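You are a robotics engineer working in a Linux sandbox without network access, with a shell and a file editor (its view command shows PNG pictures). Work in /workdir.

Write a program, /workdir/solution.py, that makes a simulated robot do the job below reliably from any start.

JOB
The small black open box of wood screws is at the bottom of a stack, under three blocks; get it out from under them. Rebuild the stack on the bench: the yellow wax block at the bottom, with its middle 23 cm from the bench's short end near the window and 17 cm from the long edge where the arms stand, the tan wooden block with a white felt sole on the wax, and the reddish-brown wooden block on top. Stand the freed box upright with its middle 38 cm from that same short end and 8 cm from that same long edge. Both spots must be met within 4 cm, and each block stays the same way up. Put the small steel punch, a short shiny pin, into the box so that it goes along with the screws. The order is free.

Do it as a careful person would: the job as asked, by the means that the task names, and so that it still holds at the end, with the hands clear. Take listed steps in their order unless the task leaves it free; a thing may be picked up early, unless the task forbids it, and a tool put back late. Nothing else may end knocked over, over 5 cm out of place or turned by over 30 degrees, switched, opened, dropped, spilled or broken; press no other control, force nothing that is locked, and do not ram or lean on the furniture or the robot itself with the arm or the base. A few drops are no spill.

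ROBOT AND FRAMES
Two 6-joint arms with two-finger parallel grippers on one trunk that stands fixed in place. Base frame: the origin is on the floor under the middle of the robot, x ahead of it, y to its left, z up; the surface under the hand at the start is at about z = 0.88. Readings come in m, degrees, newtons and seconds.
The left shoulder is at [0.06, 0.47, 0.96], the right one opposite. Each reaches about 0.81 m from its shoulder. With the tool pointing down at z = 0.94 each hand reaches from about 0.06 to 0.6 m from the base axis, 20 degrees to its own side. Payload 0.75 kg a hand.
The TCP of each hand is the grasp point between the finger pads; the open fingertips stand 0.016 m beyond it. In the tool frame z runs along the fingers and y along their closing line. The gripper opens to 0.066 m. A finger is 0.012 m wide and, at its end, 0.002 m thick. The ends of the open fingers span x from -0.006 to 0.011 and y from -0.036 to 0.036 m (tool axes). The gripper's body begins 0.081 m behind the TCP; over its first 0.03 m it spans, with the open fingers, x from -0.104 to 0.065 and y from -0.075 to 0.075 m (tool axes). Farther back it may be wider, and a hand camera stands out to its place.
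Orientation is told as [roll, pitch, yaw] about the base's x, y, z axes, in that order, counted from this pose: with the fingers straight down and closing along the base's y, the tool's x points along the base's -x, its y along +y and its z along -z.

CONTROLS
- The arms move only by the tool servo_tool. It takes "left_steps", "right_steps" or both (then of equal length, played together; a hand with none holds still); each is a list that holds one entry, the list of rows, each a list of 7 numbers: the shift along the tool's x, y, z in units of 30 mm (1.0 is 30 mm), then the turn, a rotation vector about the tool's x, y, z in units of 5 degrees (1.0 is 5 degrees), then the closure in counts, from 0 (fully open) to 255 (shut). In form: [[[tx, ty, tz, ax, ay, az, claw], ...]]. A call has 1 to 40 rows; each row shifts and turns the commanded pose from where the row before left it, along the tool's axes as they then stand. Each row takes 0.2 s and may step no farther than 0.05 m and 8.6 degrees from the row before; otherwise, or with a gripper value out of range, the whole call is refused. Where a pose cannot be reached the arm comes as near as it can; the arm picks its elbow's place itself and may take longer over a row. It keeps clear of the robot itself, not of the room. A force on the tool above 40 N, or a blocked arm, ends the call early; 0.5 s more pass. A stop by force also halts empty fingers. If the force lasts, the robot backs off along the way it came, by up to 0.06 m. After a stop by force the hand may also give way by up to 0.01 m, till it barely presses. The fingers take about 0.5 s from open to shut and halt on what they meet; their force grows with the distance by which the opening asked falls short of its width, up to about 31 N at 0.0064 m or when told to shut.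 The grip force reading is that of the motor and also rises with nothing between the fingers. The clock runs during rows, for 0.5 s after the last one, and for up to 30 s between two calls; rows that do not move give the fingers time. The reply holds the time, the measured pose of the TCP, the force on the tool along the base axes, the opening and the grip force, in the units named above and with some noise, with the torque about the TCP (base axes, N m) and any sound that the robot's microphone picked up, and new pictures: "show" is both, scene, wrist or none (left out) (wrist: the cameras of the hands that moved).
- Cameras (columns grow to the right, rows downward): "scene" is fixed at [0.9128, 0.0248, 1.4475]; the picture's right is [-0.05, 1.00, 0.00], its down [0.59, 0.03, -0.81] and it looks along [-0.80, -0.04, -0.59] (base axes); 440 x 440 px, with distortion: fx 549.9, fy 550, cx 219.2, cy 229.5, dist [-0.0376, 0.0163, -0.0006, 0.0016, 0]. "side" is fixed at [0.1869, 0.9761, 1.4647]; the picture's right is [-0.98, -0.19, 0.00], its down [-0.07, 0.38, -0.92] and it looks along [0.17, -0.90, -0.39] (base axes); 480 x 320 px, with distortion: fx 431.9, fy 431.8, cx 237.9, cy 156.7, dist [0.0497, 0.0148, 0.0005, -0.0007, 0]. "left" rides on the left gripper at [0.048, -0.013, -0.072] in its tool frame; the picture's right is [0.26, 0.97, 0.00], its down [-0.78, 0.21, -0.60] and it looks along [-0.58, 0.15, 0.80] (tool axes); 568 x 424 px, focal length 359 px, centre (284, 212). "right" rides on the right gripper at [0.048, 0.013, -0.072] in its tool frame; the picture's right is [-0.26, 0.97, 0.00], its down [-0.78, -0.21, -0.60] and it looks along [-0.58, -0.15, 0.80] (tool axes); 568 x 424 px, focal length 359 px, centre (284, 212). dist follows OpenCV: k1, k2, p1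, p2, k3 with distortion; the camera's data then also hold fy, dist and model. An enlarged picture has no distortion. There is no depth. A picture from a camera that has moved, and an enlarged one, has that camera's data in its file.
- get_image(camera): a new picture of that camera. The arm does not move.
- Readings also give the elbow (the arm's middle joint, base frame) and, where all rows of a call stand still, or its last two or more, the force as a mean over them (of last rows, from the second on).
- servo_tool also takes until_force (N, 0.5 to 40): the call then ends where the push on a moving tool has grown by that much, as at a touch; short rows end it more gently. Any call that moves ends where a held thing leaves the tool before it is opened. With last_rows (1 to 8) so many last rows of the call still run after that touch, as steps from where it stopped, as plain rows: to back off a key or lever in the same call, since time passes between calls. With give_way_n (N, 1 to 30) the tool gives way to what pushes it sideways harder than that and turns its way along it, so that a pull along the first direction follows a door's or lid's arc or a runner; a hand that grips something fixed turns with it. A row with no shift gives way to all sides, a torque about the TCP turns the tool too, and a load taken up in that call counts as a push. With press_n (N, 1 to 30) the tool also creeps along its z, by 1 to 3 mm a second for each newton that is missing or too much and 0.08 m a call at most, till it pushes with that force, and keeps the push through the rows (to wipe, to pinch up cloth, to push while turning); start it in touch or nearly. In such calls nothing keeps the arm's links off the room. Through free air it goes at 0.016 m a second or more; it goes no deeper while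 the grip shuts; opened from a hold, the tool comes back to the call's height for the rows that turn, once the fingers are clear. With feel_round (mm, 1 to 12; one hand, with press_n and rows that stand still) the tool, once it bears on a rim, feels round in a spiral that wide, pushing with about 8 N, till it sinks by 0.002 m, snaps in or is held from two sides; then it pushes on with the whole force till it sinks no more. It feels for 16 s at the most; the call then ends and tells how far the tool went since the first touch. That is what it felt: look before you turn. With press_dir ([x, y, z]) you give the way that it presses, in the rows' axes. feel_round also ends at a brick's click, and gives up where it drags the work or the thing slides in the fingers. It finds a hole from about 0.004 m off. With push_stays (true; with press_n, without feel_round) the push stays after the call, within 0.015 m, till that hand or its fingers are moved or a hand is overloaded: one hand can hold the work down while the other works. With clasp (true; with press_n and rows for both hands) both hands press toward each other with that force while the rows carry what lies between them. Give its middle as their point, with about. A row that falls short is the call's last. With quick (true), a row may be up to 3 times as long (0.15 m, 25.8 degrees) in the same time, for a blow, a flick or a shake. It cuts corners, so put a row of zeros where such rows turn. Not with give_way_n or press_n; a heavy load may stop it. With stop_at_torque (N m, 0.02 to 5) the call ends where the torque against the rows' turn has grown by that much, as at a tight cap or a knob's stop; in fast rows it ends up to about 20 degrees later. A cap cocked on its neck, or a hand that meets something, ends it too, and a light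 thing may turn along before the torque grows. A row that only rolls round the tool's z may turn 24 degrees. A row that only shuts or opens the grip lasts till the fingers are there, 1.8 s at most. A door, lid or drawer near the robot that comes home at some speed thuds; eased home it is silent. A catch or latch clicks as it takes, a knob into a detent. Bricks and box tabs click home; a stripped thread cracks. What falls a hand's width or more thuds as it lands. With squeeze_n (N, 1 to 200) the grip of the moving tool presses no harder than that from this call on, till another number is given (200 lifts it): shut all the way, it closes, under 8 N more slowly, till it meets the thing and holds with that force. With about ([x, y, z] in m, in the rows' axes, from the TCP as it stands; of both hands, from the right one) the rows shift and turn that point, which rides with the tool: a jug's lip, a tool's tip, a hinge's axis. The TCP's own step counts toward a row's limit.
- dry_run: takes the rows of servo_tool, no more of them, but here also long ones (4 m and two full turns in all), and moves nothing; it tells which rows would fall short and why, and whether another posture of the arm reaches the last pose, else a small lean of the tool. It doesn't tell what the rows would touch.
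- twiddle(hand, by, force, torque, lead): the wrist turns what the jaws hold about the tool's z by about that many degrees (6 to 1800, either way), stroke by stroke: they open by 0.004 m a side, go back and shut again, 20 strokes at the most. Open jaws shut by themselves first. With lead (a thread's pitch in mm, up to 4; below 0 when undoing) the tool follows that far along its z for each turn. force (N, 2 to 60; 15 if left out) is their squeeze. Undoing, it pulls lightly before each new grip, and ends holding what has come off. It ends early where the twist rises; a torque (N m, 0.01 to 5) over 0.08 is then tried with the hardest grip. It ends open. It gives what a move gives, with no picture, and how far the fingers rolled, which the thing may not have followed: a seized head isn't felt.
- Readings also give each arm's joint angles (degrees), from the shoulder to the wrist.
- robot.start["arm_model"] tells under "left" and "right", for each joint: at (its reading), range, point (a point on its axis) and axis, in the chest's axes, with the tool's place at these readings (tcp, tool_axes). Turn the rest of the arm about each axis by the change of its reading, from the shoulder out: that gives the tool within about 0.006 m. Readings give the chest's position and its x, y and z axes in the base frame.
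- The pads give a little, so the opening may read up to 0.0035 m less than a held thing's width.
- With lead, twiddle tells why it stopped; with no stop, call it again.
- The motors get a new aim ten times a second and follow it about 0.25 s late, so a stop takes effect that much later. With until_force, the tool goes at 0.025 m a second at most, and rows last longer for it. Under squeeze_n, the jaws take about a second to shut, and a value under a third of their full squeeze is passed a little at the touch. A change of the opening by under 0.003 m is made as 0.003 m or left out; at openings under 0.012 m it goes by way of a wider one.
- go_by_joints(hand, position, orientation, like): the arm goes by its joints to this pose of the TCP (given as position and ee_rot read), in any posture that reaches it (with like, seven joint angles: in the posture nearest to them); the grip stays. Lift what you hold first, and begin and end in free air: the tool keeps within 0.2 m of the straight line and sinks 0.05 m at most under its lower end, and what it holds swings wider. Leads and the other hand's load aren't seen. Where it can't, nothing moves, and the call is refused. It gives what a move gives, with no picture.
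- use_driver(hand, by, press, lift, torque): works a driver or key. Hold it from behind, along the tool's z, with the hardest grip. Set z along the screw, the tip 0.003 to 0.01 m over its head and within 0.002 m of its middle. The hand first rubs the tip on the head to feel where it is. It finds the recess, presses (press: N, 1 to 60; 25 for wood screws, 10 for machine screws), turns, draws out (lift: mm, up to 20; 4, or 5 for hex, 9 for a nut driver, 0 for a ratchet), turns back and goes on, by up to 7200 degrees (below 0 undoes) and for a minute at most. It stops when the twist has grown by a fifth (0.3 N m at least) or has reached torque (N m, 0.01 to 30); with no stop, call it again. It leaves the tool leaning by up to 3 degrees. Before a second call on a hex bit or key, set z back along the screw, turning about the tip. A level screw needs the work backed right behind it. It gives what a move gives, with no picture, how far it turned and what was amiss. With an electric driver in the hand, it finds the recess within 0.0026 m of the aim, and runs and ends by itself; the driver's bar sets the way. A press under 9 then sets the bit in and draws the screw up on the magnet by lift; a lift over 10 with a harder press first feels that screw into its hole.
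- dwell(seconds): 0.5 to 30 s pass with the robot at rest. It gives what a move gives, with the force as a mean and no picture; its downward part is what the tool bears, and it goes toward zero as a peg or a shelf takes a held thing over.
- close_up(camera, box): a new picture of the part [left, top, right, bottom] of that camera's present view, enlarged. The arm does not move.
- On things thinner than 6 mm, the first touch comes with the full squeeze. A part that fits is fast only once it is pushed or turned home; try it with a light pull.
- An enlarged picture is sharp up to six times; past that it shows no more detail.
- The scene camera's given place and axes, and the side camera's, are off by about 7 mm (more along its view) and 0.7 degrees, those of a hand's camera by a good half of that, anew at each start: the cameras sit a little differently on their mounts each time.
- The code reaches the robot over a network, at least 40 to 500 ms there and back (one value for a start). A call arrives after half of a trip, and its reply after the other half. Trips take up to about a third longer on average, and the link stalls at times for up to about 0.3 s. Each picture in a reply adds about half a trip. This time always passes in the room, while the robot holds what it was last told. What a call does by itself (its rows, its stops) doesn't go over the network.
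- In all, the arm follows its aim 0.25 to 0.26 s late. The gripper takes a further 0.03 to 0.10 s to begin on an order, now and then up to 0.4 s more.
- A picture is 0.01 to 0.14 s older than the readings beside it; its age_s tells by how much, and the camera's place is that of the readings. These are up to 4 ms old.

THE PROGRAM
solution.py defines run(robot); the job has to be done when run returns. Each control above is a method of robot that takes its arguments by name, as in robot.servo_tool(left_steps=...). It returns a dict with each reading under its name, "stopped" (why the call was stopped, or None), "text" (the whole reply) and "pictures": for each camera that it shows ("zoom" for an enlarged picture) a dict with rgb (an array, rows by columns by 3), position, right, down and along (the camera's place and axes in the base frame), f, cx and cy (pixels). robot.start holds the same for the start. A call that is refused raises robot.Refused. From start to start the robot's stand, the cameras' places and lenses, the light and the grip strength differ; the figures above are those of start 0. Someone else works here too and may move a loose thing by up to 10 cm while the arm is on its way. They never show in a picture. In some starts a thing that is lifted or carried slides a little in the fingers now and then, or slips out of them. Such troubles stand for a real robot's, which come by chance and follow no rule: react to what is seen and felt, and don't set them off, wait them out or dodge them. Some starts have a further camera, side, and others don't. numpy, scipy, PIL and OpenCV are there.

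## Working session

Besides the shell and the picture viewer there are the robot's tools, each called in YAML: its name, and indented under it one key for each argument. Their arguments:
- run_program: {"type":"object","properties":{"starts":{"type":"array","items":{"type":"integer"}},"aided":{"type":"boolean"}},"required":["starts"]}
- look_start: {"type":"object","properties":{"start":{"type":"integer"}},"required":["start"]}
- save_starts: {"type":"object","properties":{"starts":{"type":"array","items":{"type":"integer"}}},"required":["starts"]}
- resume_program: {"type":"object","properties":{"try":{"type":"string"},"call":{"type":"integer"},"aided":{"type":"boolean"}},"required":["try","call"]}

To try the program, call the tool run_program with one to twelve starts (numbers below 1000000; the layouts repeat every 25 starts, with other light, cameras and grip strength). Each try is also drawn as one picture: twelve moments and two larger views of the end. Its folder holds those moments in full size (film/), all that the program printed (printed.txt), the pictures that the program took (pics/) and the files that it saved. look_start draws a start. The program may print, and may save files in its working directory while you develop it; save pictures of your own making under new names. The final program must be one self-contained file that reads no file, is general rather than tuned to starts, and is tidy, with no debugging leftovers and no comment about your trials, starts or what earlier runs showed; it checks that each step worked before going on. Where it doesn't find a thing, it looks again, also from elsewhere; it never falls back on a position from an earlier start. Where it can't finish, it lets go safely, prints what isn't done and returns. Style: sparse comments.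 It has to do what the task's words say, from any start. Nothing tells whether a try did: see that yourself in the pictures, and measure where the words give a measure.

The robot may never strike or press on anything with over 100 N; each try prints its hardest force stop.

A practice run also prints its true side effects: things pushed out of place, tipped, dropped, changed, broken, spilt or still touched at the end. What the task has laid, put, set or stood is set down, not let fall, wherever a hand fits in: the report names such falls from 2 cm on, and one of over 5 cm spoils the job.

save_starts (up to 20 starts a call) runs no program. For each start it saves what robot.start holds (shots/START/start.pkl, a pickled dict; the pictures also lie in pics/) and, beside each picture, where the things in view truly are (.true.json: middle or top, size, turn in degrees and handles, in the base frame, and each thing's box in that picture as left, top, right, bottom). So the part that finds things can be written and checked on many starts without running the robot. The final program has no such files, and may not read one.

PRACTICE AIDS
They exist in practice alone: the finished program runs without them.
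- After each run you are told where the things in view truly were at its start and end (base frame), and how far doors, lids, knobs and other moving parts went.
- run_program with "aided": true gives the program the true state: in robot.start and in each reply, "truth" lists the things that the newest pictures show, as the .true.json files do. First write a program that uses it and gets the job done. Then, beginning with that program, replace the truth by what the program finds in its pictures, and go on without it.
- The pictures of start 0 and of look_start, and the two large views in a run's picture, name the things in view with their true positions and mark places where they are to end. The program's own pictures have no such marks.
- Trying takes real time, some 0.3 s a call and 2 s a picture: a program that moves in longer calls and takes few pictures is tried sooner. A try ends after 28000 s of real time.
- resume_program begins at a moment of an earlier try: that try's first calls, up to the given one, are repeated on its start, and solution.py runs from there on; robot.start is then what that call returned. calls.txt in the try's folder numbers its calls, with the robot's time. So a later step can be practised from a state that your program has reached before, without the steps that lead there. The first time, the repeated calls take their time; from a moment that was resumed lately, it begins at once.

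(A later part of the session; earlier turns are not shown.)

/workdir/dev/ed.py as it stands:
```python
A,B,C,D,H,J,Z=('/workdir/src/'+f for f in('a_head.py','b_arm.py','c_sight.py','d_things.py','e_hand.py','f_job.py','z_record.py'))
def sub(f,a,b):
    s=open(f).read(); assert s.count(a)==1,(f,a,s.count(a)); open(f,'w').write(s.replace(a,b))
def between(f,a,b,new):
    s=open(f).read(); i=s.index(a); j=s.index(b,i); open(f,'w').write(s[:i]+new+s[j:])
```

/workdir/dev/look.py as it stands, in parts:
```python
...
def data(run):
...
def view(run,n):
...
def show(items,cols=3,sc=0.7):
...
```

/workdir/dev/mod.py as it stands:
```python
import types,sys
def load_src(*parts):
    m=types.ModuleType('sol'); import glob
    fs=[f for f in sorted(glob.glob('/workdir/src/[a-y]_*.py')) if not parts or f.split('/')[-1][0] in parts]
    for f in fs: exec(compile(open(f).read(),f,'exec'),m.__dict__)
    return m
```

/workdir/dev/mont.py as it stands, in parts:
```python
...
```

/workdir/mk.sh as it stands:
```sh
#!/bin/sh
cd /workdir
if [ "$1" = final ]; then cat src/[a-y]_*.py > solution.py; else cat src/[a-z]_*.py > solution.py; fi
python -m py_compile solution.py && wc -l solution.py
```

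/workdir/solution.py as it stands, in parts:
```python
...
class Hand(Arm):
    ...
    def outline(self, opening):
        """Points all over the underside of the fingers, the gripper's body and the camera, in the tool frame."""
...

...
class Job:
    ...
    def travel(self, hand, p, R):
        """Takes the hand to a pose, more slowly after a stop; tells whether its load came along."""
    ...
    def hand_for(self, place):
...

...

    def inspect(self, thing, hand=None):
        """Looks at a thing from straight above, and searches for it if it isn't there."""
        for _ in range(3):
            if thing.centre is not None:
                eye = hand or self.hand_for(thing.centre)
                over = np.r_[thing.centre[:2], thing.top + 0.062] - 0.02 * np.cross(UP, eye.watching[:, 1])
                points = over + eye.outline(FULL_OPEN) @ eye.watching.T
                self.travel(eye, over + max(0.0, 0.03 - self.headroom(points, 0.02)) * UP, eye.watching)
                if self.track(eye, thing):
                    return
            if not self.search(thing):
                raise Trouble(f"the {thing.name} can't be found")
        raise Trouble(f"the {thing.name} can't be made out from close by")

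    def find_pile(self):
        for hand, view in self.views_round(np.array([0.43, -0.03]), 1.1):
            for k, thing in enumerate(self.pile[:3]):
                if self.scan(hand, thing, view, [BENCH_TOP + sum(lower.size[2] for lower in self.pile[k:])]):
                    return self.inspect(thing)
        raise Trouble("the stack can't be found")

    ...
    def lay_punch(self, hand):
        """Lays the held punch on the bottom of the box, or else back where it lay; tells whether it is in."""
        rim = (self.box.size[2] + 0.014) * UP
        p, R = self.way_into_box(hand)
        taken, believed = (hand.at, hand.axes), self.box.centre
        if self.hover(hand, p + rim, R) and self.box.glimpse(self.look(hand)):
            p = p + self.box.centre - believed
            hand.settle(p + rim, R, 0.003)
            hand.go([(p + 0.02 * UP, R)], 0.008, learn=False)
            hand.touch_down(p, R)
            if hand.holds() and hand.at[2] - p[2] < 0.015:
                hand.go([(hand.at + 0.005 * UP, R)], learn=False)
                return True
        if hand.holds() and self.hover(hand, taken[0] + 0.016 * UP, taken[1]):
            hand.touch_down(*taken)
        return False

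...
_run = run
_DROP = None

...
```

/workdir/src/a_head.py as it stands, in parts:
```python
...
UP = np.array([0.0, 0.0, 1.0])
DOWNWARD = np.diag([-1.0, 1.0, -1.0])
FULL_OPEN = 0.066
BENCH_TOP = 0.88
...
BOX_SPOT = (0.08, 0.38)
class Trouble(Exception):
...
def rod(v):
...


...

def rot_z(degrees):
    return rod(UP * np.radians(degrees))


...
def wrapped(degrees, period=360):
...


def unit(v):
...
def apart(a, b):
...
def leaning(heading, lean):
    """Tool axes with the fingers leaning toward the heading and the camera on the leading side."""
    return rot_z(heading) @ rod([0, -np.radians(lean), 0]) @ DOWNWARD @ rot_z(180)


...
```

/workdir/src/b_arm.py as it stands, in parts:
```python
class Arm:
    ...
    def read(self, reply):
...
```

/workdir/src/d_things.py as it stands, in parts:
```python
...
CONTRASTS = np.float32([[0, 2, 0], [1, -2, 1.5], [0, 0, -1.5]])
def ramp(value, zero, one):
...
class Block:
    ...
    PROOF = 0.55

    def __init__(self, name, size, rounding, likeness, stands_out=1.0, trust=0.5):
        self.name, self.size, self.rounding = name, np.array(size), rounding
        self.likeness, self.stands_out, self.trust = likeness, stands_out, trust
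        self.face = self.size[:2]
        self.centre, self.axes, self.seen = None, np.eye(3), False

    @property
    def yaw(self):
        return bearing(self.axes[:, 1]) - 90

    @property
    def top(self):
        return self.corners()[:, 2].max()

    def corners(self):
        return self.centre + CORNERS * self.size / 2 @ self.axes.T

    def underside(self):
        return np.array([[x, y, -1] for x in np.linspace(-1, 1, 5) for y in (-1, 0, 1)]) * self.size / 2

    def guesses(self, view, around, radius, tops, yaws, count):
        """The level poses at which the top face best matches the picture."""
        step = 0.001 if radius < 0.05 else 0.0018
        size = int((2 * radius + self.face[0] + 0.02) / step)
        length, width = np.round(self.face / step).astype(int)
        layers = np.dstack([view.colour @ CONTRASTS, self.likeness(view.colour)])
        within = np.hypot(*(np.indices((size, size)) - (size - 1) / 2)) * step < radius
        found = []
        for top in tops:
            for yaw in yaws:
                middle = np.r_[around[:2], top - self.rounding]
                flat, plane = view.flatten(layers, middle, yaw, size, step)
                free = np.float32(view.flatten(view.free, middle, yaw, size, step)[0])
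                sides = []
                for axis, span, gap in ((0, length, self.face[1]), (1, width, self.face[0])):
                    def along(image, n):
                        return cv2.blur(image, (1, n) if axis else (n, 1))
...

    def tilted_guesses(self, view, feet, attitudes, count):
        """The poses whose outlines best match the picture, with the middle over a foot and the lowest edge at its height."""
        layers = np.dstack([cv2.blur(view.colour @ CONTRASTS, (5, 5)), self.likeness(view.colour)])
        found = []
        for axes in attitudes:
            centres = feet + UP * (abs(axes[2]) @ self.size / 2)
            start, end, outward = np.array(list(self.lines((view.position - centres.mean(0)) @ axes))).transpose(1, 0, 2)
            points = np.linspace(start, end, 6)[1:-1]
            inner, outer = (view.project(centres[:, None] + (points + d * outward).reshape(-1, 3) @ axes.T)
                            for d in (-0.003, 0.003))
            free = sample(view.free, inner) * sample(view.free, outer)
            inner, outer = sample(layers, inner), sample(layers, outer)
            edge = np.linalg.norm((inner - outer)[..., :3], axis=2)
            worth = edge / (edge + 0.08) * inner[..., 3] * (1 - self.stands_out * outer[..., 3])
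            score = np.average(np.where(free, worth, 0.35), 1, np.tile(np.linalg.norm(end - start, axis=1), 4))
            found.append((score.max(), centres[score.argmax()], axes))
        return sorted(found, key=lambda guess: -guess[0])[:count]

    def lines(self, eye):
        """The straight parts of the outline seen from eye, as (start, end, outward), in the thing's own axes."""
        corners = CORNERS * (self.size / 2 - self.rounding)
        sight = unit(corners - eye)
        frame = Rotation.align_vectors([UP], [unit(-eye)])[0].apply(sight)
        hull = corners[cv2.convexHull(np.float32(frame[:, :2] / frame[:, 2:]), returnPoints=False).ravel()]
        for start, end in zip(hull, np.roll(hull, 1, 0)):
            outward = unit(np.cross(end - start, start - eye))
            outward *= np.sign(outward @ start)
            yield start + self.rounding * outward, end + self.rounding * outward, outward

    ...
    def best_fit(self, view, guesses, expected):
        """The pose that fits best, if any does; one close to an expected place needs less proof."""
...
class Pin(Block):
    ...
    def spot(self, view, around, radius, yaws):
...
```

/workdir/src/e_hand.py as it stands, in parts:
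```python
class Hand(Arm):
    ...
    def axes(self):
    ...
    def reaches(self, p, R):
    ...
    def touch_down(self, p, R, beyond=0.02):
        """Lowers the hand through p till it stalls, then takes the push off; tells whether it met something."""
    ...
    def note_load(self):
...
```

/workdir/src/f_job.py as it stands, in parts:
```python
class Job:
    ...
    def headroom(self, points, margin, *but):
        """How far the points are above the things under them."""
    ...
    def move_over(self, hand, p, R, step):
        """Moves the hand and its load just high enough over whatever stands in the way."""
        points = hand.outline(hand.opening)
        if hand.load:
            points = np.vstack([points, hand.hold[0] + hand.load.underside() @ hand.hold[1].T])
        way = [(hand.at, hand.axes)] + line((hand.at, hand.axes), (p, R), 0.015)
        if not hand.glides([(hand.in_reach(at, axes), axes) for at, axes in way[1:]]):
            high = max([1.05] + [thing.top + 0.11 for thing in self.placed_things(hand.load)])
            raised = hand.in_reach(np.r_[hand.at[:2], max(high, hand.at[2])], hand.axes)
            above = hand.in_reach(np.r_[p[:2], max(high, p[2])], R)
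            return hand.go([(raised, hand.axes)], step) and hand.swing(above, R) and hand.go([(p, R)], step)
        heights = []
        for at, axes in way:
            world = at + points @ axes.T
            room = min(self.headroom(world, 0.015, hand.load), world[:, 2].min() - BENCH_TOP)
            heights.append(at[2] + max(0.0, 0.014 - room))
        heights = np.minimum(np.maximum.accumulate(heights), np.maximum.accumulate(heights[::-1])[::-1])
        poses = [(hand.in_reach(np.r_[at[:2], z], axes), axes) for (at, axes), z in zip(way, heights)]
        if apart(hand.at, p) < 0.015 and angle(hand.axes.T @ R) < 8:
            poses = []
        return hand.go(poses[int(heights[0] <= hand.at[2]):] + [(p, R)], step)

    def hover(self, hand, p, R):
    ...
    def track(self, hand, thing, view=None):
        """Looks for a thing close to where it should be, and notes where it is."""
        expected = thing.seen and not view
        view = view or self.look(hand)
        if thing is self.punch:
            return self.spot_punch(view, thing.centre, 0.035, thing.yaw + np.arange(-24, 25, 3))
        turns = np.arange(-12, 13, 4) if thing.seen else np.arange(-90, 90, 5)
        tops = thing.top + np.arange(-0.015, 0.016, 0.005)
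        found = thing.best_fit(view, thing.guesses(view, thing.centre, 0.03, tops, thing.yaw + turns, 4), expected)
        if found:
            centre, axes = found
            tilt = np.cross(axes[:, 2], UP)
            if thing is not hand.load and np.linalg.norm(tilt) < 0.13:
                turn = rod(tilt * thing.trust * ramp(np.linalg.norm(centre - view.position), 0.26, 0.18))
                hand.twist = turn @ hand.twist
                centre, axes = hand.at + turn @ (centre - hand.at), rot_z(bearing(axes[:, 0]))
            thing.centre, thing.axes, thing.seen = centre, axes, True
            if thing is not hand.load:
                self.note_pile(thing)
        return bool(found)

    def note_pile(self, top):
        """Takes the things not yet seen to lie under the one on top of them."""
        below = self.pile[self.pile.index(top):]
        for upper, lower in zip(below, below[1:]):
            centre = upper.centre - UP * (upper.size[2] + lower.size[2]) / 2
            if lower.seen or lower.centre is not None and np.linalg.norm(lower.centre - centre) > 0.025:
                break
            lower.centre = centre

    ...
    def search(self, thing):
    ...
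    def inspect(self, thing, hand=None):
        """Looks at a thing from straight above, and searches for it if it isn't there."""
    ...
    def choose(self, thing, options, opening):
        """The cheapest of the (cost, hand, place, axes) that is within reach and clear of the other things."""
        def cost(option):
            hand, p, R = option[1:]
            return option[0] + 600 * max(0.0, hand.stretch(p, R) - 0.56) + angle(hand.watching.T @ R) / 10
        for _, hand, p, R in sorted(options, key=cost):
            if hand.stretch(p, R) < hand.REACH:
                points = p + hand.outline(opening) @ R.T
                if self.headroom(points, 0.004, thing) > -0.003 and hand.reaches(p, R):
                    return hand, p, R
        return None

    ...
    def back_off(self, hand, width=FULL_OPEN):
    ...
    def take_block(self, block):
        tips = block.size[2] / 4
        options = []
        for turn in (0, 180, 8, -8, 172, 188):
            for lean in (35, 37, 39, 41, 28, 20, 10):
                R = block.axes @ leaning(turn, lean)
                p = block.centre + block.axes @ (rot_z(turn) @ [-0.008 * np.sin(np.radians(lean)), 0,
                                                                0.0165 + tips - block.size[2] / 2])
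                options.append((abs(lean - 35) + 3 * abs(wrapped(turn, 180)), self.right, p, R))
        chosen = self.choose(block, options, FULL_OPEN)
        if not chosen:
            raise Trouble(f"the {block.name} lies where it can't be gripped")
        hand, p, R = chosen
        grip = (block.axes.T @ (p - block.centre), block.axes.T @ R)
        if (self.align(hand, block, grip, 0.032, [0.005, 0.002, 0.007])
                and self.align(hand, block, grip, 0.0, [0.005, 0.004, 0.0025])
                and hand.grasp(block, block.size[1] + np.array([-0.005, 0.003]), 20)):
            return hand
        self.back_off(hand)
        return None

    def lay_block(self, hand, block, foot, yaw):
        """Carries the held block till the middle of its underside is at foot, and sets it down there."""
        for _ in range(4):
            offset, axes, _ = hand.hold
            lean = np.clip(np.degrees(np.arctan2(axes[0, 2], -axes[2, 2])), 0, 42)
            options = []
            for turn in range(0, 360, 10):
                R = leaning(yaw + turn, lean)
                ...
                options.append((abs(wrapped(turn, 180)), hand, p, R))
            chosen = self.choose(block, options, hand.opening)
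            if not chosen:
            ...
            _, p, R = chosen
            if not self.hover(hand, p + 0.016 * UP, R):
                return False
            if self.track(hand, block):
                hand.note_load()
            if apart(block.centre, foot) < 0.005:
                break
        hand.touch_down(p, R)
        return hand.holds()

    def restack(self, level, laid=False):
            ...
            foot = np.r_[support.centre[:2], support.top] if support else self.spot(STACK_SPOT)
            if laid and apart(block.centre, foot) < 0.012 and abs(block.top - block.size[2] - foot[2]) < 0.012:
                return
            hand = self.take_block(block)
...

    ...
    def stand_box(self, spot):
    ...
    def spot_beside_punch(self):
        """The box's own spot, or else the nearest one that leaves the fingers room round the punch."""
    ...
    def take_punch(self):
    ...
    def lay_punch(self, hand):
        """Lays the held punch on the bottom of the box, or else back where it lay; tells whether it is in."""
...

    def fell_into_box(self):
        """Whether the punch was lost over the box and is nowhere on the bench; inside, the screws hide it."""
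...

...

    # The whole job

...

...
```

View /workdir/dev/o.png

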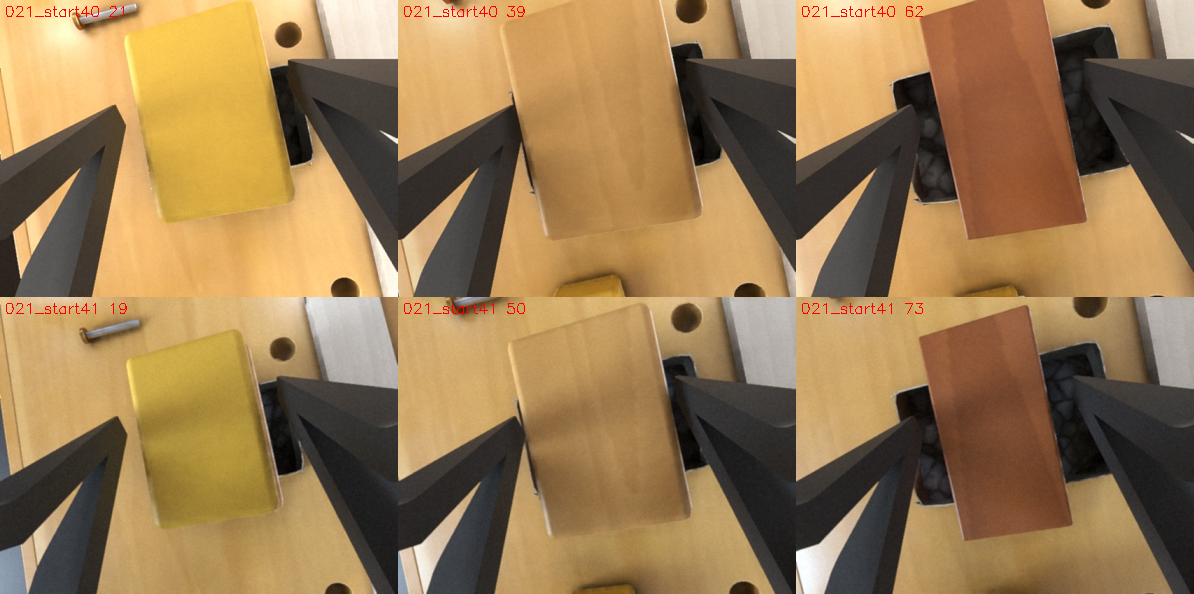

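```bash
cd /workdir/dev && cat > e2.py <<'E'
from ed import *
between(D,'    def tilted_guesses','        found = []\n        for axes in attitudes','''    def tipped_guesses(self, view, held, count):
        """The poses tipped over an end that best match the picture: hanging in the fingers, or resting on the bench."""
        if held:
            radius, heights = 0.024, self.centre[2] - np.arange(0.005, 0.06, 0.005)
            attitudes = [self.axes @ rot_y(pitch) for pitch in range(-75, 91, 15)]
        else:
            radius, heights = 0.048, BENCH_TOP + np.array([-0.005, 0.001])
            attitudes = [rot_z(yaw) @ rot_y(pitch) for pitch in range(0, 91, 15) for yaw in range(0, 360, 10)]
        steps = np.arange(-radius, radius, 0.004)
        feet = np.array([[x, y, z] for x in self.centre[0] + steps for y in self.centre[1] + steps for z in heights])
        layers = np.dstack([cv2.blur(view.colour @ CONTRASTS, (5, 5)), self.likeness(view.colour)])
''')
sub(D,'''    def lines(self, eye):
        """The straight''','''    def own_axes(self, axes, away):
        """Of the axes that give the same outline, those nearest the last known; on end, the top faces the way it fell."""
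        flips = [axes * signs for signs in ([1, 1, 1], [-1, -1, 1], [-1, 1, -1], [1, -1, -1])]
        return max(flips, key=lambda flip: np.sum(flip * self.axes) + 0.4 * flip[:, 2] @ away)

    def lines(self, eye):
        """The straight''')
sub(D,'''        self.centre, self.axes, self.seen = None, np.eye(3), False
''','''        self.centre, self.axes, self.seen, self.lifted = None, np.eye(3), False, False
''')
sub(D,'''    def underside(self):
        return np.array([[x, y, -1] for x in np.linspace(-1, 1, 5) for y in (-1, 0, 1)]) * self.size / 2
''','''    def surface(self):
        return np.array([[x, y, z] for x in np.linspace(-1, 1, 5) for y in (-1, 0, 1) for z in (-1, 1)]) * self.size / 2
''')
sub(D,'''    def corners(self):''','''    @property
    def level(self):
        return self.axes[2, 2] > 0.99

    def corners(self):''')
sub(A,'''def rot_z(degrees):''','''def rot_y(degrees):
    return rod([0, np.radians(degrees), 0])


def rot_z(degrees):''')
sub(A,'''rod([0, -np.radians(lean), 0]) @ DOWNWARD @ rot_z(180)
''','''rot_y(-lean) @ DOWNWARD @ rot_z(180)


def levelling(held_axes):
    """The lean at which a thing held with these axes lies level."""
    return np.degrees(np.arctan2(held_axes[0, 2], -held_axes[2, 2]))
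''')
s=open(J).read().replace('.underside()','.surface()'); open(J,'w').write(s)
between(J,'        found = thing.best_fit(view, thing.guesses(view, thing.centre, 0.03','    def note_pile','''        guesses, held = thing.guesses(view, thing.centre, 0.03, tops, thing.yaw + turns, 4), thing is hand.load
        found = thing.level and thing.best_fit(view, guesses, expected)
        if not found and thing.lifted:
            found = thing.best_fit(view, guesses + thing.tipped_guesses(view, held, 8), expected)
            found = found and (found[0], thing.own_axes(found[1], unit((found[0] - self.box.centre) * [1, 1, 0])))
        if not found:
            return False
        (thing.centre, thing.axes), thing.seen = found, True
        if thing.level and not held:
            near = ramp(np.linalg.norm(thing.centre - view.position), 0.26, 0.18)
            turn = rod(np.cross(thing.axes[:, 2], UP) * thing.trust * near)
            hand.twist = turn @ hand.twist
            thing.centre, thing.axes = hand.at + turn @ (thing.centre - hand.at), rot_z(thing.yaw)
            self.note_pile(thing)
        return True

''')
sub(J,'''                if self.headroom(points, 0.004, thing) > -0.003 and hand.reaches(p, R):
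''','''                off_bench = points[:, 2].min() > min(BENCH_TOP + 0.004, p[2] - 0.02)
                if off_bench and self.headroom(points, 0.004, thing) > -0.003 and hand.reaches(p, R):
''')
between(J,'        tips = block.size[2] / 4','        chosen = self.choose(block, options, FULL_OPEN)','''        options = []
        for turn in (0, 180, 8, -8, 172, 188):
            for lean in (35, 37, 39, 41, 48, 28, 20, 10, -10, -25):
                R = leaning(block.yaw + turn, lean)
                over_middle = [-0.013 * np.sin(np.radians(lean)), 0, 0.0165 - block.size[2] / 4]
                cost = abs(lean - 35) + 3 * abs(wrapped(turn, 180)) + 3 * max(0, abs(levelling(R.T @ block.axes) - 5) - 37)
                options.append((cost, self.right, block.centre + rot_z(block.yaw + turn) @ over_middle, R))
''')
sub(J,'''np.array([-0.005, 0.003]), 20)):
''','''np.array([-0.005, 0.003]), 20)):
            block.lifted = True
''')
between(J,'            lean = np.clip(np.degrees(np.arctan2(axes[0, 2]','            chosen = self.choose(block, options, hand.opening)','''            level_at, options = levelling(axes), []
            for lean in {np.clip(level_at, *span) for span in ((-35, 42), (-20, 36), (0, 30))}:
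                for turn in range(0, 360, 10):
                    R = leaning(yaw + turn, lean)
                    p = np.r_[foot[:2] - (R @ offset)[:2], foot[2] - ((offset + block.surface() @ axes.T) @ R[2]).min()]
                    options.append((abs(wrapped(turn, 180)) + 5 * abs(lean - level_at), hand, p, R))
''')
sub(J,'''            if not self.hover(hand, p + 0.016 * UP, R):
                return False
            if self.track(hand, block):
                hand.note_load()
            if apart(block.centre, foot) < 0.005:
                break
        hand.touch_down(p, R)
''','''            if not self.hover(hand, p + 0.035 * UP, R):
                return False
            if self.track(hand, block):
                hand.note_load()
            if apart(block.centre, foot) < 0.005 and abs(levelling(hand.hold[1]) - level_at) < 10:
                break
        hand.touch_down(p, R, 0.04)
''')
sub(J,'''            if laid and apart(block.centre, foot) < 0.012 and abs(block.top - block.size[2] - foot[2]) < 0.012:
''','''            if laid and block.level and np.linalg.norm(block.centre - foot - UP * block.size[2] / 2) < 0.014:
''')
between(J,'    def fell_into_box','    # The whole job','''    def punch_turns_up(self):
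        """Searches the bench for the punch, a second time with the box out of the way."""
        self.punch.centre[2] = BENCH_TOP
        if self.search(self.punch):
            return True
        self.stand_box(self.spot(np.add(BOX_SPOT, [0.11, 0.0])))
        return self.search(self.punch)

    def stow_punch(self):
        punch, box = self.punch, self.box
        for _ in range(7):
            self.inspect(punch, self.left)
            self.stand_box(self.spot_beside_punch())
            self.inspect(punch, self.left)
            hand = self.take_punch()
            if not hand:
                continue
            laid = self.lay_punch(hand)
            self.back_off(hand, 0.012)
            over_box = np.all(abs((punch.centre - box.centre) @ box.axes)[:2] < box.size[:2] / 2 + 0.02)
            if not laid and self.punch_turns_up():
                continue
            punch.centre = None
            if not over_box:
                raise Trouble("the punch slipped and can't be found")
            if not laid:
                print("The punch slipped over the box and isn't on the bench; it can't be seen among the screws.")
            return
        raise Trouble("the punch won't go into the box")

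''')
sub(J,'''        if not chosen:
            self.stand_box(self.spot_beside_punch())
            return None
''','''        if not chosen:
            return None
''')
E
python e2.py; grep -n "tilt\|\.top\b" ../src/[d-f]*.py | cut -c1-170
```

```text
../src/d_things.py:227:        middle, shape = np.r_[self.centre[:2], self.top], np.round(self.face / step).astype(int) + 3
../src/f_job.py:27:            room = min(room, np.min(points[over, 2] - thing.top, initial=np.inf))
../src/f_job.py:48:            high = max([1.05] + [thing.top + 0.11 for thing in self.placed_things(hand.load)])
../src/f_job.py:98:        tops = thing.top + np.arange(-0.015, 0.016, 0.005)
../src/f_job.py:156:        tops = {round(top + thing.size[2], 2) for top in [BENCH_TOP] + [other.top for other in others]}
../src/f_job.py:157:        height = max([1.04] + [other.top + 0.08 for other in others])
../src/f_job.py:165:                over = np.r_[thing.centre[:2], thing.top + 0.062] - 0.02 * np.cross(UP, eye.watching[:, 1])
../src/f_job.py:300:            foot = np.r_[support.centre[:2], support.top] if support else self.spot(STACK_SPOT)
```

```bash
cd /workdir/dev && cat > e3.py <<'E'
from ed import *
sub(J,'''        found = thing.level and thing.best_fit(view, guesses, expected)
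        if not found and thing.lifted:
''','''        tipped = thing.lifted and not thing.level
        found = not tipped and thing.best_fit(view, guesses, expected)
        if thing.lifted and not found:
''')
sub(J,'< 0.014:','< 0.015:')
between(J,'    def inspect(self','    def find_pile','''    def locate(self, thing, hand=None):
        """Looks at a thing from straight above, and searches for it if it isn't there."""
        for _ in range(3):
            if thing.centre is not None:
                eye = hand or self.hand_for(thing.centre)
                over = np.r_[thing.centre[:2], thing.top + 0.062] - 0.02 * np.cross(UP, eye.watching[:, 1])
                points = over + eye.outline(FULL_OPEN) @ eye.watching.T
                self.travel(eye, over + max(0.0, 0.03 - self.headroom(points, 0.02)) * UP, eye.watching)
                if self.track(eye, thing):
                    return True
            if not self.search(thing):
                break
        return False

    def inspect(self, thing, hand=None):
        if not self.locate(thing, hand):
            raise Trouble(f"the {thing.name} can't be found")

''')
between(J,'    def punch_turns_up','    # The whole job','''    def find_punch(self):
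        """Looks for the punch, if need be again with the box out of the way."""
        if self.locate(self.punch, self.left):
            return True
        self.punch.centre = None
        spots = [self.spot(np.add(BOX_SPOT, [x, 0])) for x in (0, 0.11)]
        self.stand_box(max(spots, key=lambda spot: apart(spot, self.box.centre)))
        return self.locate(self.punch, self.left)

    def stow_punch(self):
        punch, box, lost_over_box = self.punch, self.box, False
        for _ in range(7):
            if not self.find_punch():
                if not lost_over_box:
                    raise Trouble("the punch can't be found")
                print("The punch slipped over the box and isn't on the bench; the screws would hide it.")
                return
            self.stand_box(self.spot_beside_punch())
            hand = self.locate(punch, self.left) and self.take_punch()
            if hand:
                laid = self.lay_punch(hand)
                self.back_off(hand, 0.012)
                if laid:
                    punch.centre = None
                    return
                lost_over_box = np.all(abs((punch.centre - box.centre) @ box.axes)[:2] < box.size[:2] / 2 + 0.02)
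                punch.centre[2] = BENCH_TOP
        raise Trouble("the punch won't go into the box")

''')
E
python e3.py; cd ..; ./mk.sh; sed -i 's/^_DROP = None/_DROP = (["wax","tan","red"], (0.15, 0.95), 0)/' solution.py; grep -n "^_DROP" solution.py
```

```text
1388 solution.py
1336:_DROP = (["wax","tan","red"], (0.15, 0.95), 0)
```

run_program:
  starts: [0,1,2,3,4,5]
  aided: true

```text
start 0: the program ran to its end; ended at 163 s after 89 calls; force stops 0; side effects: cherry block was dropped, not set down; picture: runs/022_start0/film.png
truly, at the start (base frame, m): beeswax block middle [0.48, 0.03, 0.985], turned -90.0 degrees; assembly end top [0.625, 0.295, 0.88], turned -90.0 degrees; waxing block middle [0.48, 0.03, 0.961], turned -90.0 degrees; cherry block middle [0.48, 0.03, 0.94], turned -90.0 degrees; box of wood screws middle [0.48, 0.03, 0.906], turned 0.0 degrees; centre punch middle [0.404, 0.15, 0.885], turned -90.0 degrees; near stile middle [0.59, 0.008, 0.885], turned 180.0 degrees
truly, at the end (base frame, m): beeswax block middle [0.447, -0.125, 0.892], turned -90.0 degrees; assembly end top [0.625, 0.295, 0.88], turned -90.0 degrees; waxing block middle [0.449, -0.126, 0.916], turned -90.0 degrees; cherry block middle [0.495, -0.047, 0.888], turned -5.0 degrees; box of wood screws middle [0.48, 0.03, 0.906], turned 0.0 degrees; centre punch middle [0.404, 0.15, 0.885], turned -90.0 degrees; drying sticker middle [0.585, 0.515, 0.889], turned -90.0 degrees; back panel insert middle [0.655, 0.415, 0.9], turned -1.0 degrees
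inject red 0.76
Not done: rebuild the stack, free the box and put the punch into it (the reddish-brown block lies where it can't be gripped).
calls 88 t=163 fails at 81; 77   dropped at (448 -116 981) open 0.3; 81 t=142 > search reddish-brown block
wax (2 -10) tan (2 -1 24) red (46 79 -28) box (125 -5) punch (-76 120 -21)

start 1: the program ran to its end; ended at 243 s after 127 calls; force stops 0; side effects: cherry block tipped; cherry block was dropped, not set down; picture: runs/022_start1/film.png
truly, at the start (base frame, m): beeswax block middle [0.43, 0.03, 0.985], turned -90.0 degrees; assembly end top [0.575, 0.295, 0.88], turned -90.0 degrees; waxing block middle [0.43, 0.03, 0.961], turned -90.0 degrees; cherry block middle [0.43, 0.03, 0.94], turned -90.0 degrees; box of wood screws middle [0.43, 0.03, 0.906], turned 0.0 degrees; centre punch middle [0.354, 0.15, 0.885], turned -90.0 degrees; near stile middle [0.54, 0.008, 0.885], turned 180.0 degrees
truly, at the end (base frame, m): beeswax block middle [0.396, -0.116, 0.892], turned -93.0 degrees; assembly end top [0.575, 0.295, 0.88], turned -90.0 degrees; waxing block middle [0.398, -0.115, 0.916], turned -93.0 degrees; cherry block middle [0.442, -0.027, 0.9], turned 0.0 degrees; box of wood screws middle [0.43, 0.03, 0.906], turned 0.0 degrees; centre punch middle [0.354, 0.15, 0.885], turned -90.0 degrees; back panel insert middle [0.605, 0.415, 0.9], turned -1.0 degrees; drying sticker middle [0.535, 0.515, 0.889], turned -90.0 degrees; back panel insert middle [0.621, 0.403, 0.903], turned 2.0 degrees; near stile middle [0.54, 0.008, 0.885], turned 180.0 degrees
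inject red 0.86
Not done: rebuild the stack, free the box and put the punch into it (the reddish-brown block lies where it can't be gripped).
calls 126 t=242 fails at 72,89,119; 68   dropped at (394 -119 985) open 0.0; 72 t=126 > search reddish-brown block; !![106 t=201.2] stopped in row 8 (right hand): the held thing left
wax (1 -1) tan (2 1 24) red (44 88 -16) box (125 -5) punch (-76 120 -21)

start 2: the program ran to its end; ended at 331 s after 202 calls; force stops 0; side effects: none; picture: runs/022_start2/film.png
truly, at the start (base frame, m): beeswax block middle [0.43, -0.02, 0.985], turned -90.0 degrees; assembly end top [0.575, 0.245, 0.88], turned -90.0 degrees; waxing block middle [0.43, -0.02, 0.961], turned -90.0 degrees; cherry block middle [0.43, -0.02, 0.94], turned -90.0 degrees; box of wood screws middle [0.43, -0.02, 0.906], turned 0.0 degrees; centre punch middle [0.354, 0.1, 0.885], turned -90.0 degrees; near stile middle [0.54, -0.042, 0.885], turned 180.0 degrees
truly, at the end (base frame, m): beeswax block middle [0.399, -0.173, 0.892], turned -93.0 degrees; assembly end top [0.575, 0.245, 0.88], turned -90.0 degrees; waxing block middle [0.397, -0.17, 0.916], turned -94.0 degrees; cherry block middle [0.4, -0.166, 0.936], turned -94.0 degrees; box of wood screws middle [0.296, -0.023, 0.906], turned 1.0 degrees; centre punch middle [0.298, -0.026, 0.888], turned -90.0 degrees; drying sticker middle [0.535, 0.465, 0.889], turned -90.0 degrees; back panel insert middle [0.605, 0.365, 0.9], turned -1.0 degrees; back panel insert middle [0.621, 0.353, 0.903], turned 2.0 degrees; near stile middle [0.54, -0.042, 0.885], turned 180.0 degrees
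inject tan 0.25
calls 201 t=330 fails at 53,60,71; 48   dropped at (417 -83 982) open 55.1; 60 t=93 > search tan block
wax (4 -8) tan (-2 3 24) red (3 4 20) box (-9 -8) punch (2 -3 -18)

start 3: the program ran to its end; ended at 284 s after 184 calls; force stops 0; side effects: wax block was dropped, not set down; beeswax block was let fall 5 cm into its place; picture: runs/022_start3/film.png
truly, at the start (base frame, m): beeswax block middle [0.48, 0.03, 0.985], turned -90.0 degrees; assembly end top [0.625, 0.295, 0.88], turned -90.0 degrees; waxing block middle [0.48, 0.03, 0.961], turned -90.0 degrees; cherry block middle [0.48, 0.03, 0.94], turned -90.0 degrees; box of wood screws middle [0.48, 0.03, 0.906], turned 0.0 degrees; centre punch middle [0.404, 0.15, 0.885], turned -90.0 degrees; near stile middle [0.59, 0.008, 0.885], turned 180.0 degrees
truly, at the end (base frame, m): beeswax block middle [0.448, -0.129, 0.892], turned -91.0 degrees; assembly end top [0.625, 0.295, 0.88], turned -90.0 degrees; waxing block middle [0.449, -0.126, 0.916], turned -91.0 degrees; cherry block middle [0.451, -0.125, 0.936], turned -91.0 degrees; box of wood screws middle [0.365, 0.018, 0.906], turned 0.0 degrees; centre punch middle [0.361, 0.015, 0.888], turned -90.0 degrees; drying sticker middle [0.585, 0.515, 0.889], turned -90.0 degrees; back panel insert middle [0.655, 0.415, 0.9], turned -1.0 degrees
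inject wax 0.78
calls 183 t=284 fails at ; 26   dropped at (443 -121 947) open 0.0
wax (3 -14) tan (1 3 24) red (2 1 20) box (10 -17) punch (-4 -3 -18)

start 4: the program ran to its end; ended at 312 s after 166 calls; force stops 0; side effects: wax block was dropped, not set down; beeswax block was let fall 10 cm into its place; picture: runs/022_start4/film.png
truly, at the start (base frame, m): beeswax block middle [0.43, 0.03, 0.985], turned -90.0 degrees; assembly end top [0.575, 0.295, 0.88], turned -90.0 degrees; waxing block middle [0.43, 0.03, 0.961], turned -90.0 degrees; cherry block middle [0.43, 0.03, 0.94], turned -90.0 degrees; box of wood screws middle [0.43, 0.03, 0.906], turned 0.0 degrees; centre punch middle [0.354, 0.15, 0.885], turned -90.0 degrees; near stile middle [0.54, 0.008, 0.885], turned 180.0 degrees; back panel insert middle [0.605, 0.415, 0.9], turned -1.0 degrees; back panel insert middle [0.621, 0.403, 0.903], turned 2.0 degrees
truly, at the end (base frame, m): beeswax block middle [0.387, -0.1, 0.892], turned -87.0 degrees; assembly end top [0.575, 0.295, 0.88], turned -90.0 degrees; waxing block middle [0.385, -0.097, 0.916], turned -87.0 degrees; cherry block middle [0.386, -0.095, 0.936], turned -86.0 degrees; box of wood screws middle [0.296, 0.05, 0.906], turned 0.0 degrees; centre punch middle [0.295, 0.049, 0.888], turned -91.0 degrees; back panel insert middle [0.605, 0.415, 0.9], turned -1.0 degrees; drying sticker middle [0.535, 0.515, 0.889], turned -90.0 degrees; back panel insert middle [0.621, 0.403, 0.903], turned 2.0 degrees; near stile middle [0.54, 0.008, 0.885], turned 180.0 degrees
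inject wax 0.75
calls 165 t=312 fails at ; !![31 t=57.7] None ['heard: thud']; 32   dropped at (400 -88 972) open 0.9
wax (-8 15) tan (-2 3 24) red (1 2 20) box (-9 15) punch (-1 -1 -18)

start 5: the program ran to its end; ended at 415 s after 211 calls; force stops 0; side effects: none; picture: runs/022_start5/film.png
truly, at the start (base frame, m): beeswax block middle [0.48, -0.02, 0.985], turned -90.0 degrees; assembly end top [0.625, 0.245, 0.88], turned -90.0 degrees; waxing block middle [0.48, -0.02, 0.961], turned -90.0 degrees; cherry block middle [0.48, -0.02, 0.94], turned -90.0 degrees; box of wood screws middle [0.48, -0.02, 0.906], turned 0.0 degrees; centre punch middle [0.404, 0.1, 0.885], turned -90.0 degrees; near stile middle [0.59, -0.042, 0.885], turned 180.0 degrees
truly, at the end (base frame, m): beeswax block middle [0.449, -0.175, 0.892], turned -90.0 degrees; assembly end top [0.625, 0.245, 0.88], turned -90.0 degrees; waxing block middle [0.452, -0.173, 0.916], turned -91.0 degrees; cherry block middle [0.455, -0.172, 0.936], turned -91.0 degrees; box of wood screws middle [0.363, -0.041, 0.906], turned -2.0 degrees; centre punch middle [0.367, -0.047, 0.888], turned -104.0 degrees; drying sticker middle [0.585, 0.465, 0.889], turned -90.0 degrees; back panel insert middle [0.655, 0.365, 0.9], turned -1.0 degrees; near stile middle [0.59, -0.042, 0.885], turned 180.0 degrees; back panel insert middle [0.671, 0.353, 0.903], turned 2.0 degrees
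inject wax 0.16
calls 210 t=414 fails at 3,3,3,3,3,3,3,3,3; 24   dropped at (471 -64 1011) open 0.0
wax (4 -10) tan (3 2 24) red (3 1 20) box (8 -26) punch (4 -6 -18)
```

```bash
cd /workdir; sed -n '/dropped/,$p' runs/022_start0/trace.txt | cut -c1-175 | head -20; echo; sed -n '/dropped/,$p' runs/022_start1/trace.txt | cut -c1-175 | head -40; echo; sed -n '/dropped/,/stow/p' runs/022_start2/trace.txt | cut -c1-175 | head -30; head -16 runs/022_start5/trace.txt | cut -c1-150
```

```text
77   dropped at (448 -116 981) open 0.3
81   track reddish-brown block r FAIL (448 -110 967) yaw -92 q 0.14 (0.11, 1.0) tw [ 3.2 -0.9 -0. ] err (-47 -63 79) 3 tilt 0
81 t=142 > search reddish-brown block
83   track reddish-brown block r ok (497 -42 886) yaw -187 q 0.53 (0.67, 0.8) tw [ 3.2 -0.9 -0. ] err (2 5 -2) -2 tilt 0
83   scan reddish-brown block True 0.53 (0.67, 0.8)
85   track reddish-brown block r ok (495 -42 884) yaw -186 q 0.78 (0.74, 1.0) tw [ 2.9 -0.6 -0. ] err (-0 5 -4) -1 tilt 0
85 t=154 > restack 
87   track tan block r ok (447 -123 912) yaw -91 q 0.79 (0.81, 1.0) tw [ 2.8 -0.8 -0. ] err (-2 3 -4) -1 tilt 0
87 t=157 > clear_hands 
true corner (275 -345)

68   dropped at (394 -119 985) open 0.0
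72   track reddish-brown block r FAIL (394 -113 973) yaw -90 q 0.14 (0.18, 1.0) tw [-1.   1.7  0. ] err (30 -65 57) -18 tilt 44
72 t=126 > search reddish-brown block
74   track reddish-brown block r ok (358 -50 917) yaw -248 q 0.27 (0.78, 1.0) tw [-1.   1.7  0. ] err (-6 -2 1) 4 tilt 44
74   scan reddish-brown block True 0.27 (0.78, 1.0)
76   track reddish-brown block r ok (364 -47 917) yaw -248 q 0.30 (0.72, 1.0) tw [-1.   1.7  0. ] err (-0 1 1) 4 tilt 44
76 t=137 > restack 
78   track tan block r ok (398 -112 919) yaw -89 q 0.76 (0.74, 1.0) tw [-0.9  1.2  0. ] err (0 1 3) 4 tilt 0
80   swing  True (365 -54 1056)
85   track reddish-brown block r ok (364 -48 918) yaw -249 q 0.12 (0.62, 0.87) tw [-0.9  1.2  0. ] err (0 0 2) 3 tilt 44
87   track reddish-brown block r ok (365 -48 918) yaw -249 q 0.11 (0.59, 0.78) tw [-0.9  1.2  0. ] err (1 -0 2) 3 tilt 44
87   align reddish-brown block True h=0.032 at (366 -52 963) lean 26
89   track reddish-brown block r FAIL (365 -48 918) yaw -249 q 0.27 (0.41, 0.3) tw [-0.9  1.2  0. ] err (1 -0 2) 3 tilt 44
89   align reddish-brown block False h=0.000 at (365 -53 923) lean 25
93   swing  True (367 -66 1043)
95   track reddish-brown block r ok (364 -47 917) yaw -248 q 0.28 (0.73, 1.0) tw [-0.9  1.2  0. ] err (0 1 1) 4 tilt 44
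95 t=175 > restack 
97   track tan block r ok (399 -112 919) yaw -89 q 0.76 (0.75, 1.0) tw [-0.9  1.1  0. ] err (1 1 3) 4 tilt 0
99   swing  True (365 -54 1056)
102   track reddish-brown block r ok (364 -49 919) yaw -248 q 0.12 (0.61, 0.82) tw [-0.9  1.1  0. ] err (-0 -1 3) 4 tilt 44
102   align reddish-brown block True h=0.032 at (366 -53 960) lean 25
104   track reddish-brown block r ok (364 -49 919) yaw -248 q 0.22 (0.72, 0.69) tw [-0.9  1.1  0. ] err (0 -1 3) 4 tilt 44
104   align reddish-brown block True h=0.000 at (364 -54 931) lean 25
105   grasp reddish-brown block True 44.2 at (365 -54 930)
   !![106 t=201.2] stopped in row 8 (right hand): the held thing left the tool; the commanded pose is now the measured one ['stopped in row 8 (right hand): the held thing left
110   swing  True (380 -90 1108)
112   track reddish-brown block r ok (419 -34 923) yaw -267 q 0.09 (0.59, 0.9) tw [-0.9  1.1  0. ] err (-23 -7 23) 3 tilt 144
112 t=212 > restack 
114   track tan block r ok (399 -114 921) yaw -89 q 0.77 (0.78, 1.0) tw [-1.1  1.   0. ] err (1 1 5) 4 tilt 0
119   track reddish-brown block r FAIL (419 -34 923) yaw -267 q 0.21 (0.46, 0.78) tw [-1.1  1.   0. ] err (-23 -7 23) 3 tilt 144
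119   align reddish-brown block False h=0.032 at (421 -43 971) lean 48
123   track reddish-brown block r ok (439 -25 878) yaw -176 q 0.17 (0.61, 0.86) tw [-1.1  1.   0. ] err (-3 2 -22) 4 tilt 144
123 t=232 > restack 
125   track tan block r ok (400 -114 921) yaw -89 q 0.77 (0.77, 1.0) tw [-1.1  0.9  0. ] err (2 1 5) 4 tilt 0
125 t=237 > clear_hands 
true corner (225 -345)

48   dropped at (417 -83 982) open 55.1
53   track tan block r FAIL (397 -172 952) yaw -91 q 0.44 (0.39, 0.82) tw [1.1 0.3 0. ] tilt 0 err (-4 -36 9) 3 tilt 0
56   touch_down  True (0 1 9) open 55.1
60   track tan block r FAIL (397 -171 924) yaw -91 q 0.41 (0.4, 0.79) tw [1.1 0.3 0. ] err (-6 -50 15) 4 tilt 27
60 t=93 > search tan block
62   track tan block r ok (400 -123 896) yaw 87 q 0.73 (0.58, 1.0) tw [1.4 0.5 0. ] err (-3 -2 -13) 2 tilt 27
62   scan tan block True 0.73 (0.58, 1.0)
64   track tan block r ok (401 -121 895) yaw 88 q 0.72 (0.44, 1.0) tw [1.9 0.6 0. ] err (-2 0 -14) 3 tilt 27
69   track tan block r ok (402 -121 894) yaw 89 q 0.69 (0.41, 1.0) tw [ 2.7  1.7 -0. ] err (-1 -0 -15) 4 tilt 27
69   align tan block True h=0.032 at (401 -129 938) lean 36
71   track tan block r FAIL (402 -121 894) yaw 89 q 0.50 (0.39, 0.63) tw [ 2.7  1.7 -0. ] err (-1 -0 -15) 4 tilt 27
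71   align tan block False h=0.000 at (399 -129 903) lean 35
75   track tan block r ok (400 -119 898) yaw 88 q 0.74 (0.47, 1.0) tw [4.3 1.6 0. ] err (-3 2 -11) 3 tilt 27
79   track tan block r ok (401 -120 899) yaw 88 q 0.72 (0.41, 1.0) tw [4.3 1.6 0. ] err (-2 1 -10) 3 tilt 27
81   track tan block r ok (402 -120 907) yaw 88 q 0.73 (0.71, 1.0) tw [4.3 1.6 0. ] err (-1 1 -2) 3 tilt 27
83   track tan block r ok (403 -121 907) yaw 88 q 0.69 (0.78, 0.9) tw [4.3 1.6 0. ] err (-0 -0 -2) 3 tilt 27
83   align tan block True h=0.032 at (402 -123 954) lean 9
85   track tan block r ok (404 -122 908) yaw 89 q 0.62 (0.65, 0.81) tw [4.3 1.6 0. ] err (1 -1 -1) 4 tilt 27
88   track tan block r ok (404 -122 908) yaw -270 q 0.62 (0.63, 0.88) tw [4.3 1.6 0. ] err (1 -1 -1) 5 tilt 27
88   align tan block True h=0.000 at (403 -124 920) lean 12
89   grasp tan block True 55.6 at (402 -124 922)
93   track tan block r ok (395 -172 948) yaw 89 q 0.60 (0.68, 0.74) tw [4.3 1.6 0. ] tilt 3 err (-1 1 -1) 2 tilt 1
98   touch_down  True (-0 3 1) open 55.3
102   track tan block r ok (395 -167 916) yaw 89 q 0.75 (0.75, 1.0) tw [3.2 0.7 0. ] err (-2 3 -0) 3 tilt 0
102 t=153 > restack 
104   track reddish-brown block r ok (429 -18 940) yaw -88 q 0.78 (0.74, 1.0) tw [3.3 0.5 0. ] err (-1 2 0) 2 tilt 0
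106   track reddish-brown block r ok (430 -19 939) yaw -88 q 0.84 (0.79, 1.0) tw [2.8 0.6 0. ] err (-0 1 -1) 2 tilt 0
106   align reddish-brown block True h=0.032 at (429 -25 986) lean 34
108   track reddish-brown block r ok (429 -20 939) yaw -88 q 0.76 (0.77, 0.92) tw [2.3 0.7 0. ] err (-1 -0 -1) 2 tilt 0
108   align reddish-brown block True h=0.000 at (432 -25 952) lean 34
3   track wax block r FAIL (477 -14 995) yaw 84 q 0.32 None tw [0. 0. 0.] err (-3 6 10) -6 tilt 0
3   track wax block r FAIL (479 -13 985) yaw 84 q 0.32 None tw [0. 0. 0.] err (-1 7 0) -6 tilt 0
3   track wax block r FAIL (473 -14 995) yaw 72 q 0.32 None tw [0. 0. 0.] err (-7 6 10) -18 tilt 0
3   scan wax block False 0.32 None
3   track tan block r FAIL (424 33 971) yaw -186 q 0.45 (0.33, 1.0) tw [0. 0. 0.] err (-56 53 10) -6 tilt 0
3   track tan block r FAIL (425 37 961) yaw -186 q 0.45 (0.32, 1.0) tw [0. 0. 0.] err (-55 57 0) -6 tilt 0
3   track tan block r FAIL (430 34 951) yaw -264 q 0.41 (0.27, 1.0) tw [0. 0. 0.] err (-50 54 -10) 6 tilt 0
3   scan tan block False 0.41 (0.27, 1.0)
3   track reddish-brown block r FAIL (473 -35 931) yaw -210 q 0.01 None tw [0. 0. 0.] err (-7 -15 -9) -30 tilt 0
3   track reddish-brown block r FAIL (465 -28 931) yaw -222 q 0.01 None tw [0. 0. 0.] err (-15 -8 -9) -42 tilt 0
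3   track reddish-brown block r FAIL (469 -34 931) yaw -192 q 0.01 None tw [0. 0. 0.] err (-11 -14 -9) -12 tilt 0
3   scan reddish-brown block False 0.01 None
5   track wax block r ok (484 -12 986) yaw 89 q 0.80 (0.78, 1.0) tw [ 0.2 -0.1  0. ] err (4 8 1) -1 tilt 0
5   scan wax block True 0.80 (0.78, 1.0)
7   track wax block r ok (481 -14 986) yaw 89 q 0.84 (0.82, 1.0) tw [ 0.1  0.7 -0. ] err (1 6 1) -1 tilt 0
7 t=20 > find_corner 
```

```bash
cd /workdir/dev && python -c "
from look import *
it=[('022_start0',n) for n in list(data('022_start0')[1])[-3:]]+[('022_start1',n) for n in data('022_start1')[1] if n>=72][:9]
print(it)
show(it,4,0.6)"
```

```text
[('022_start0', 83), ('022_start0', 85), ('022_start0', 87), ('022_start1', 72), ('022_start1', 74), ('022_start1', 76), ('022_start1', 78), ('022_start1', 85), ('022_start1', 87), ('022_start1', 89), ('022_start1', 95), ('022_start1', 97)]
```

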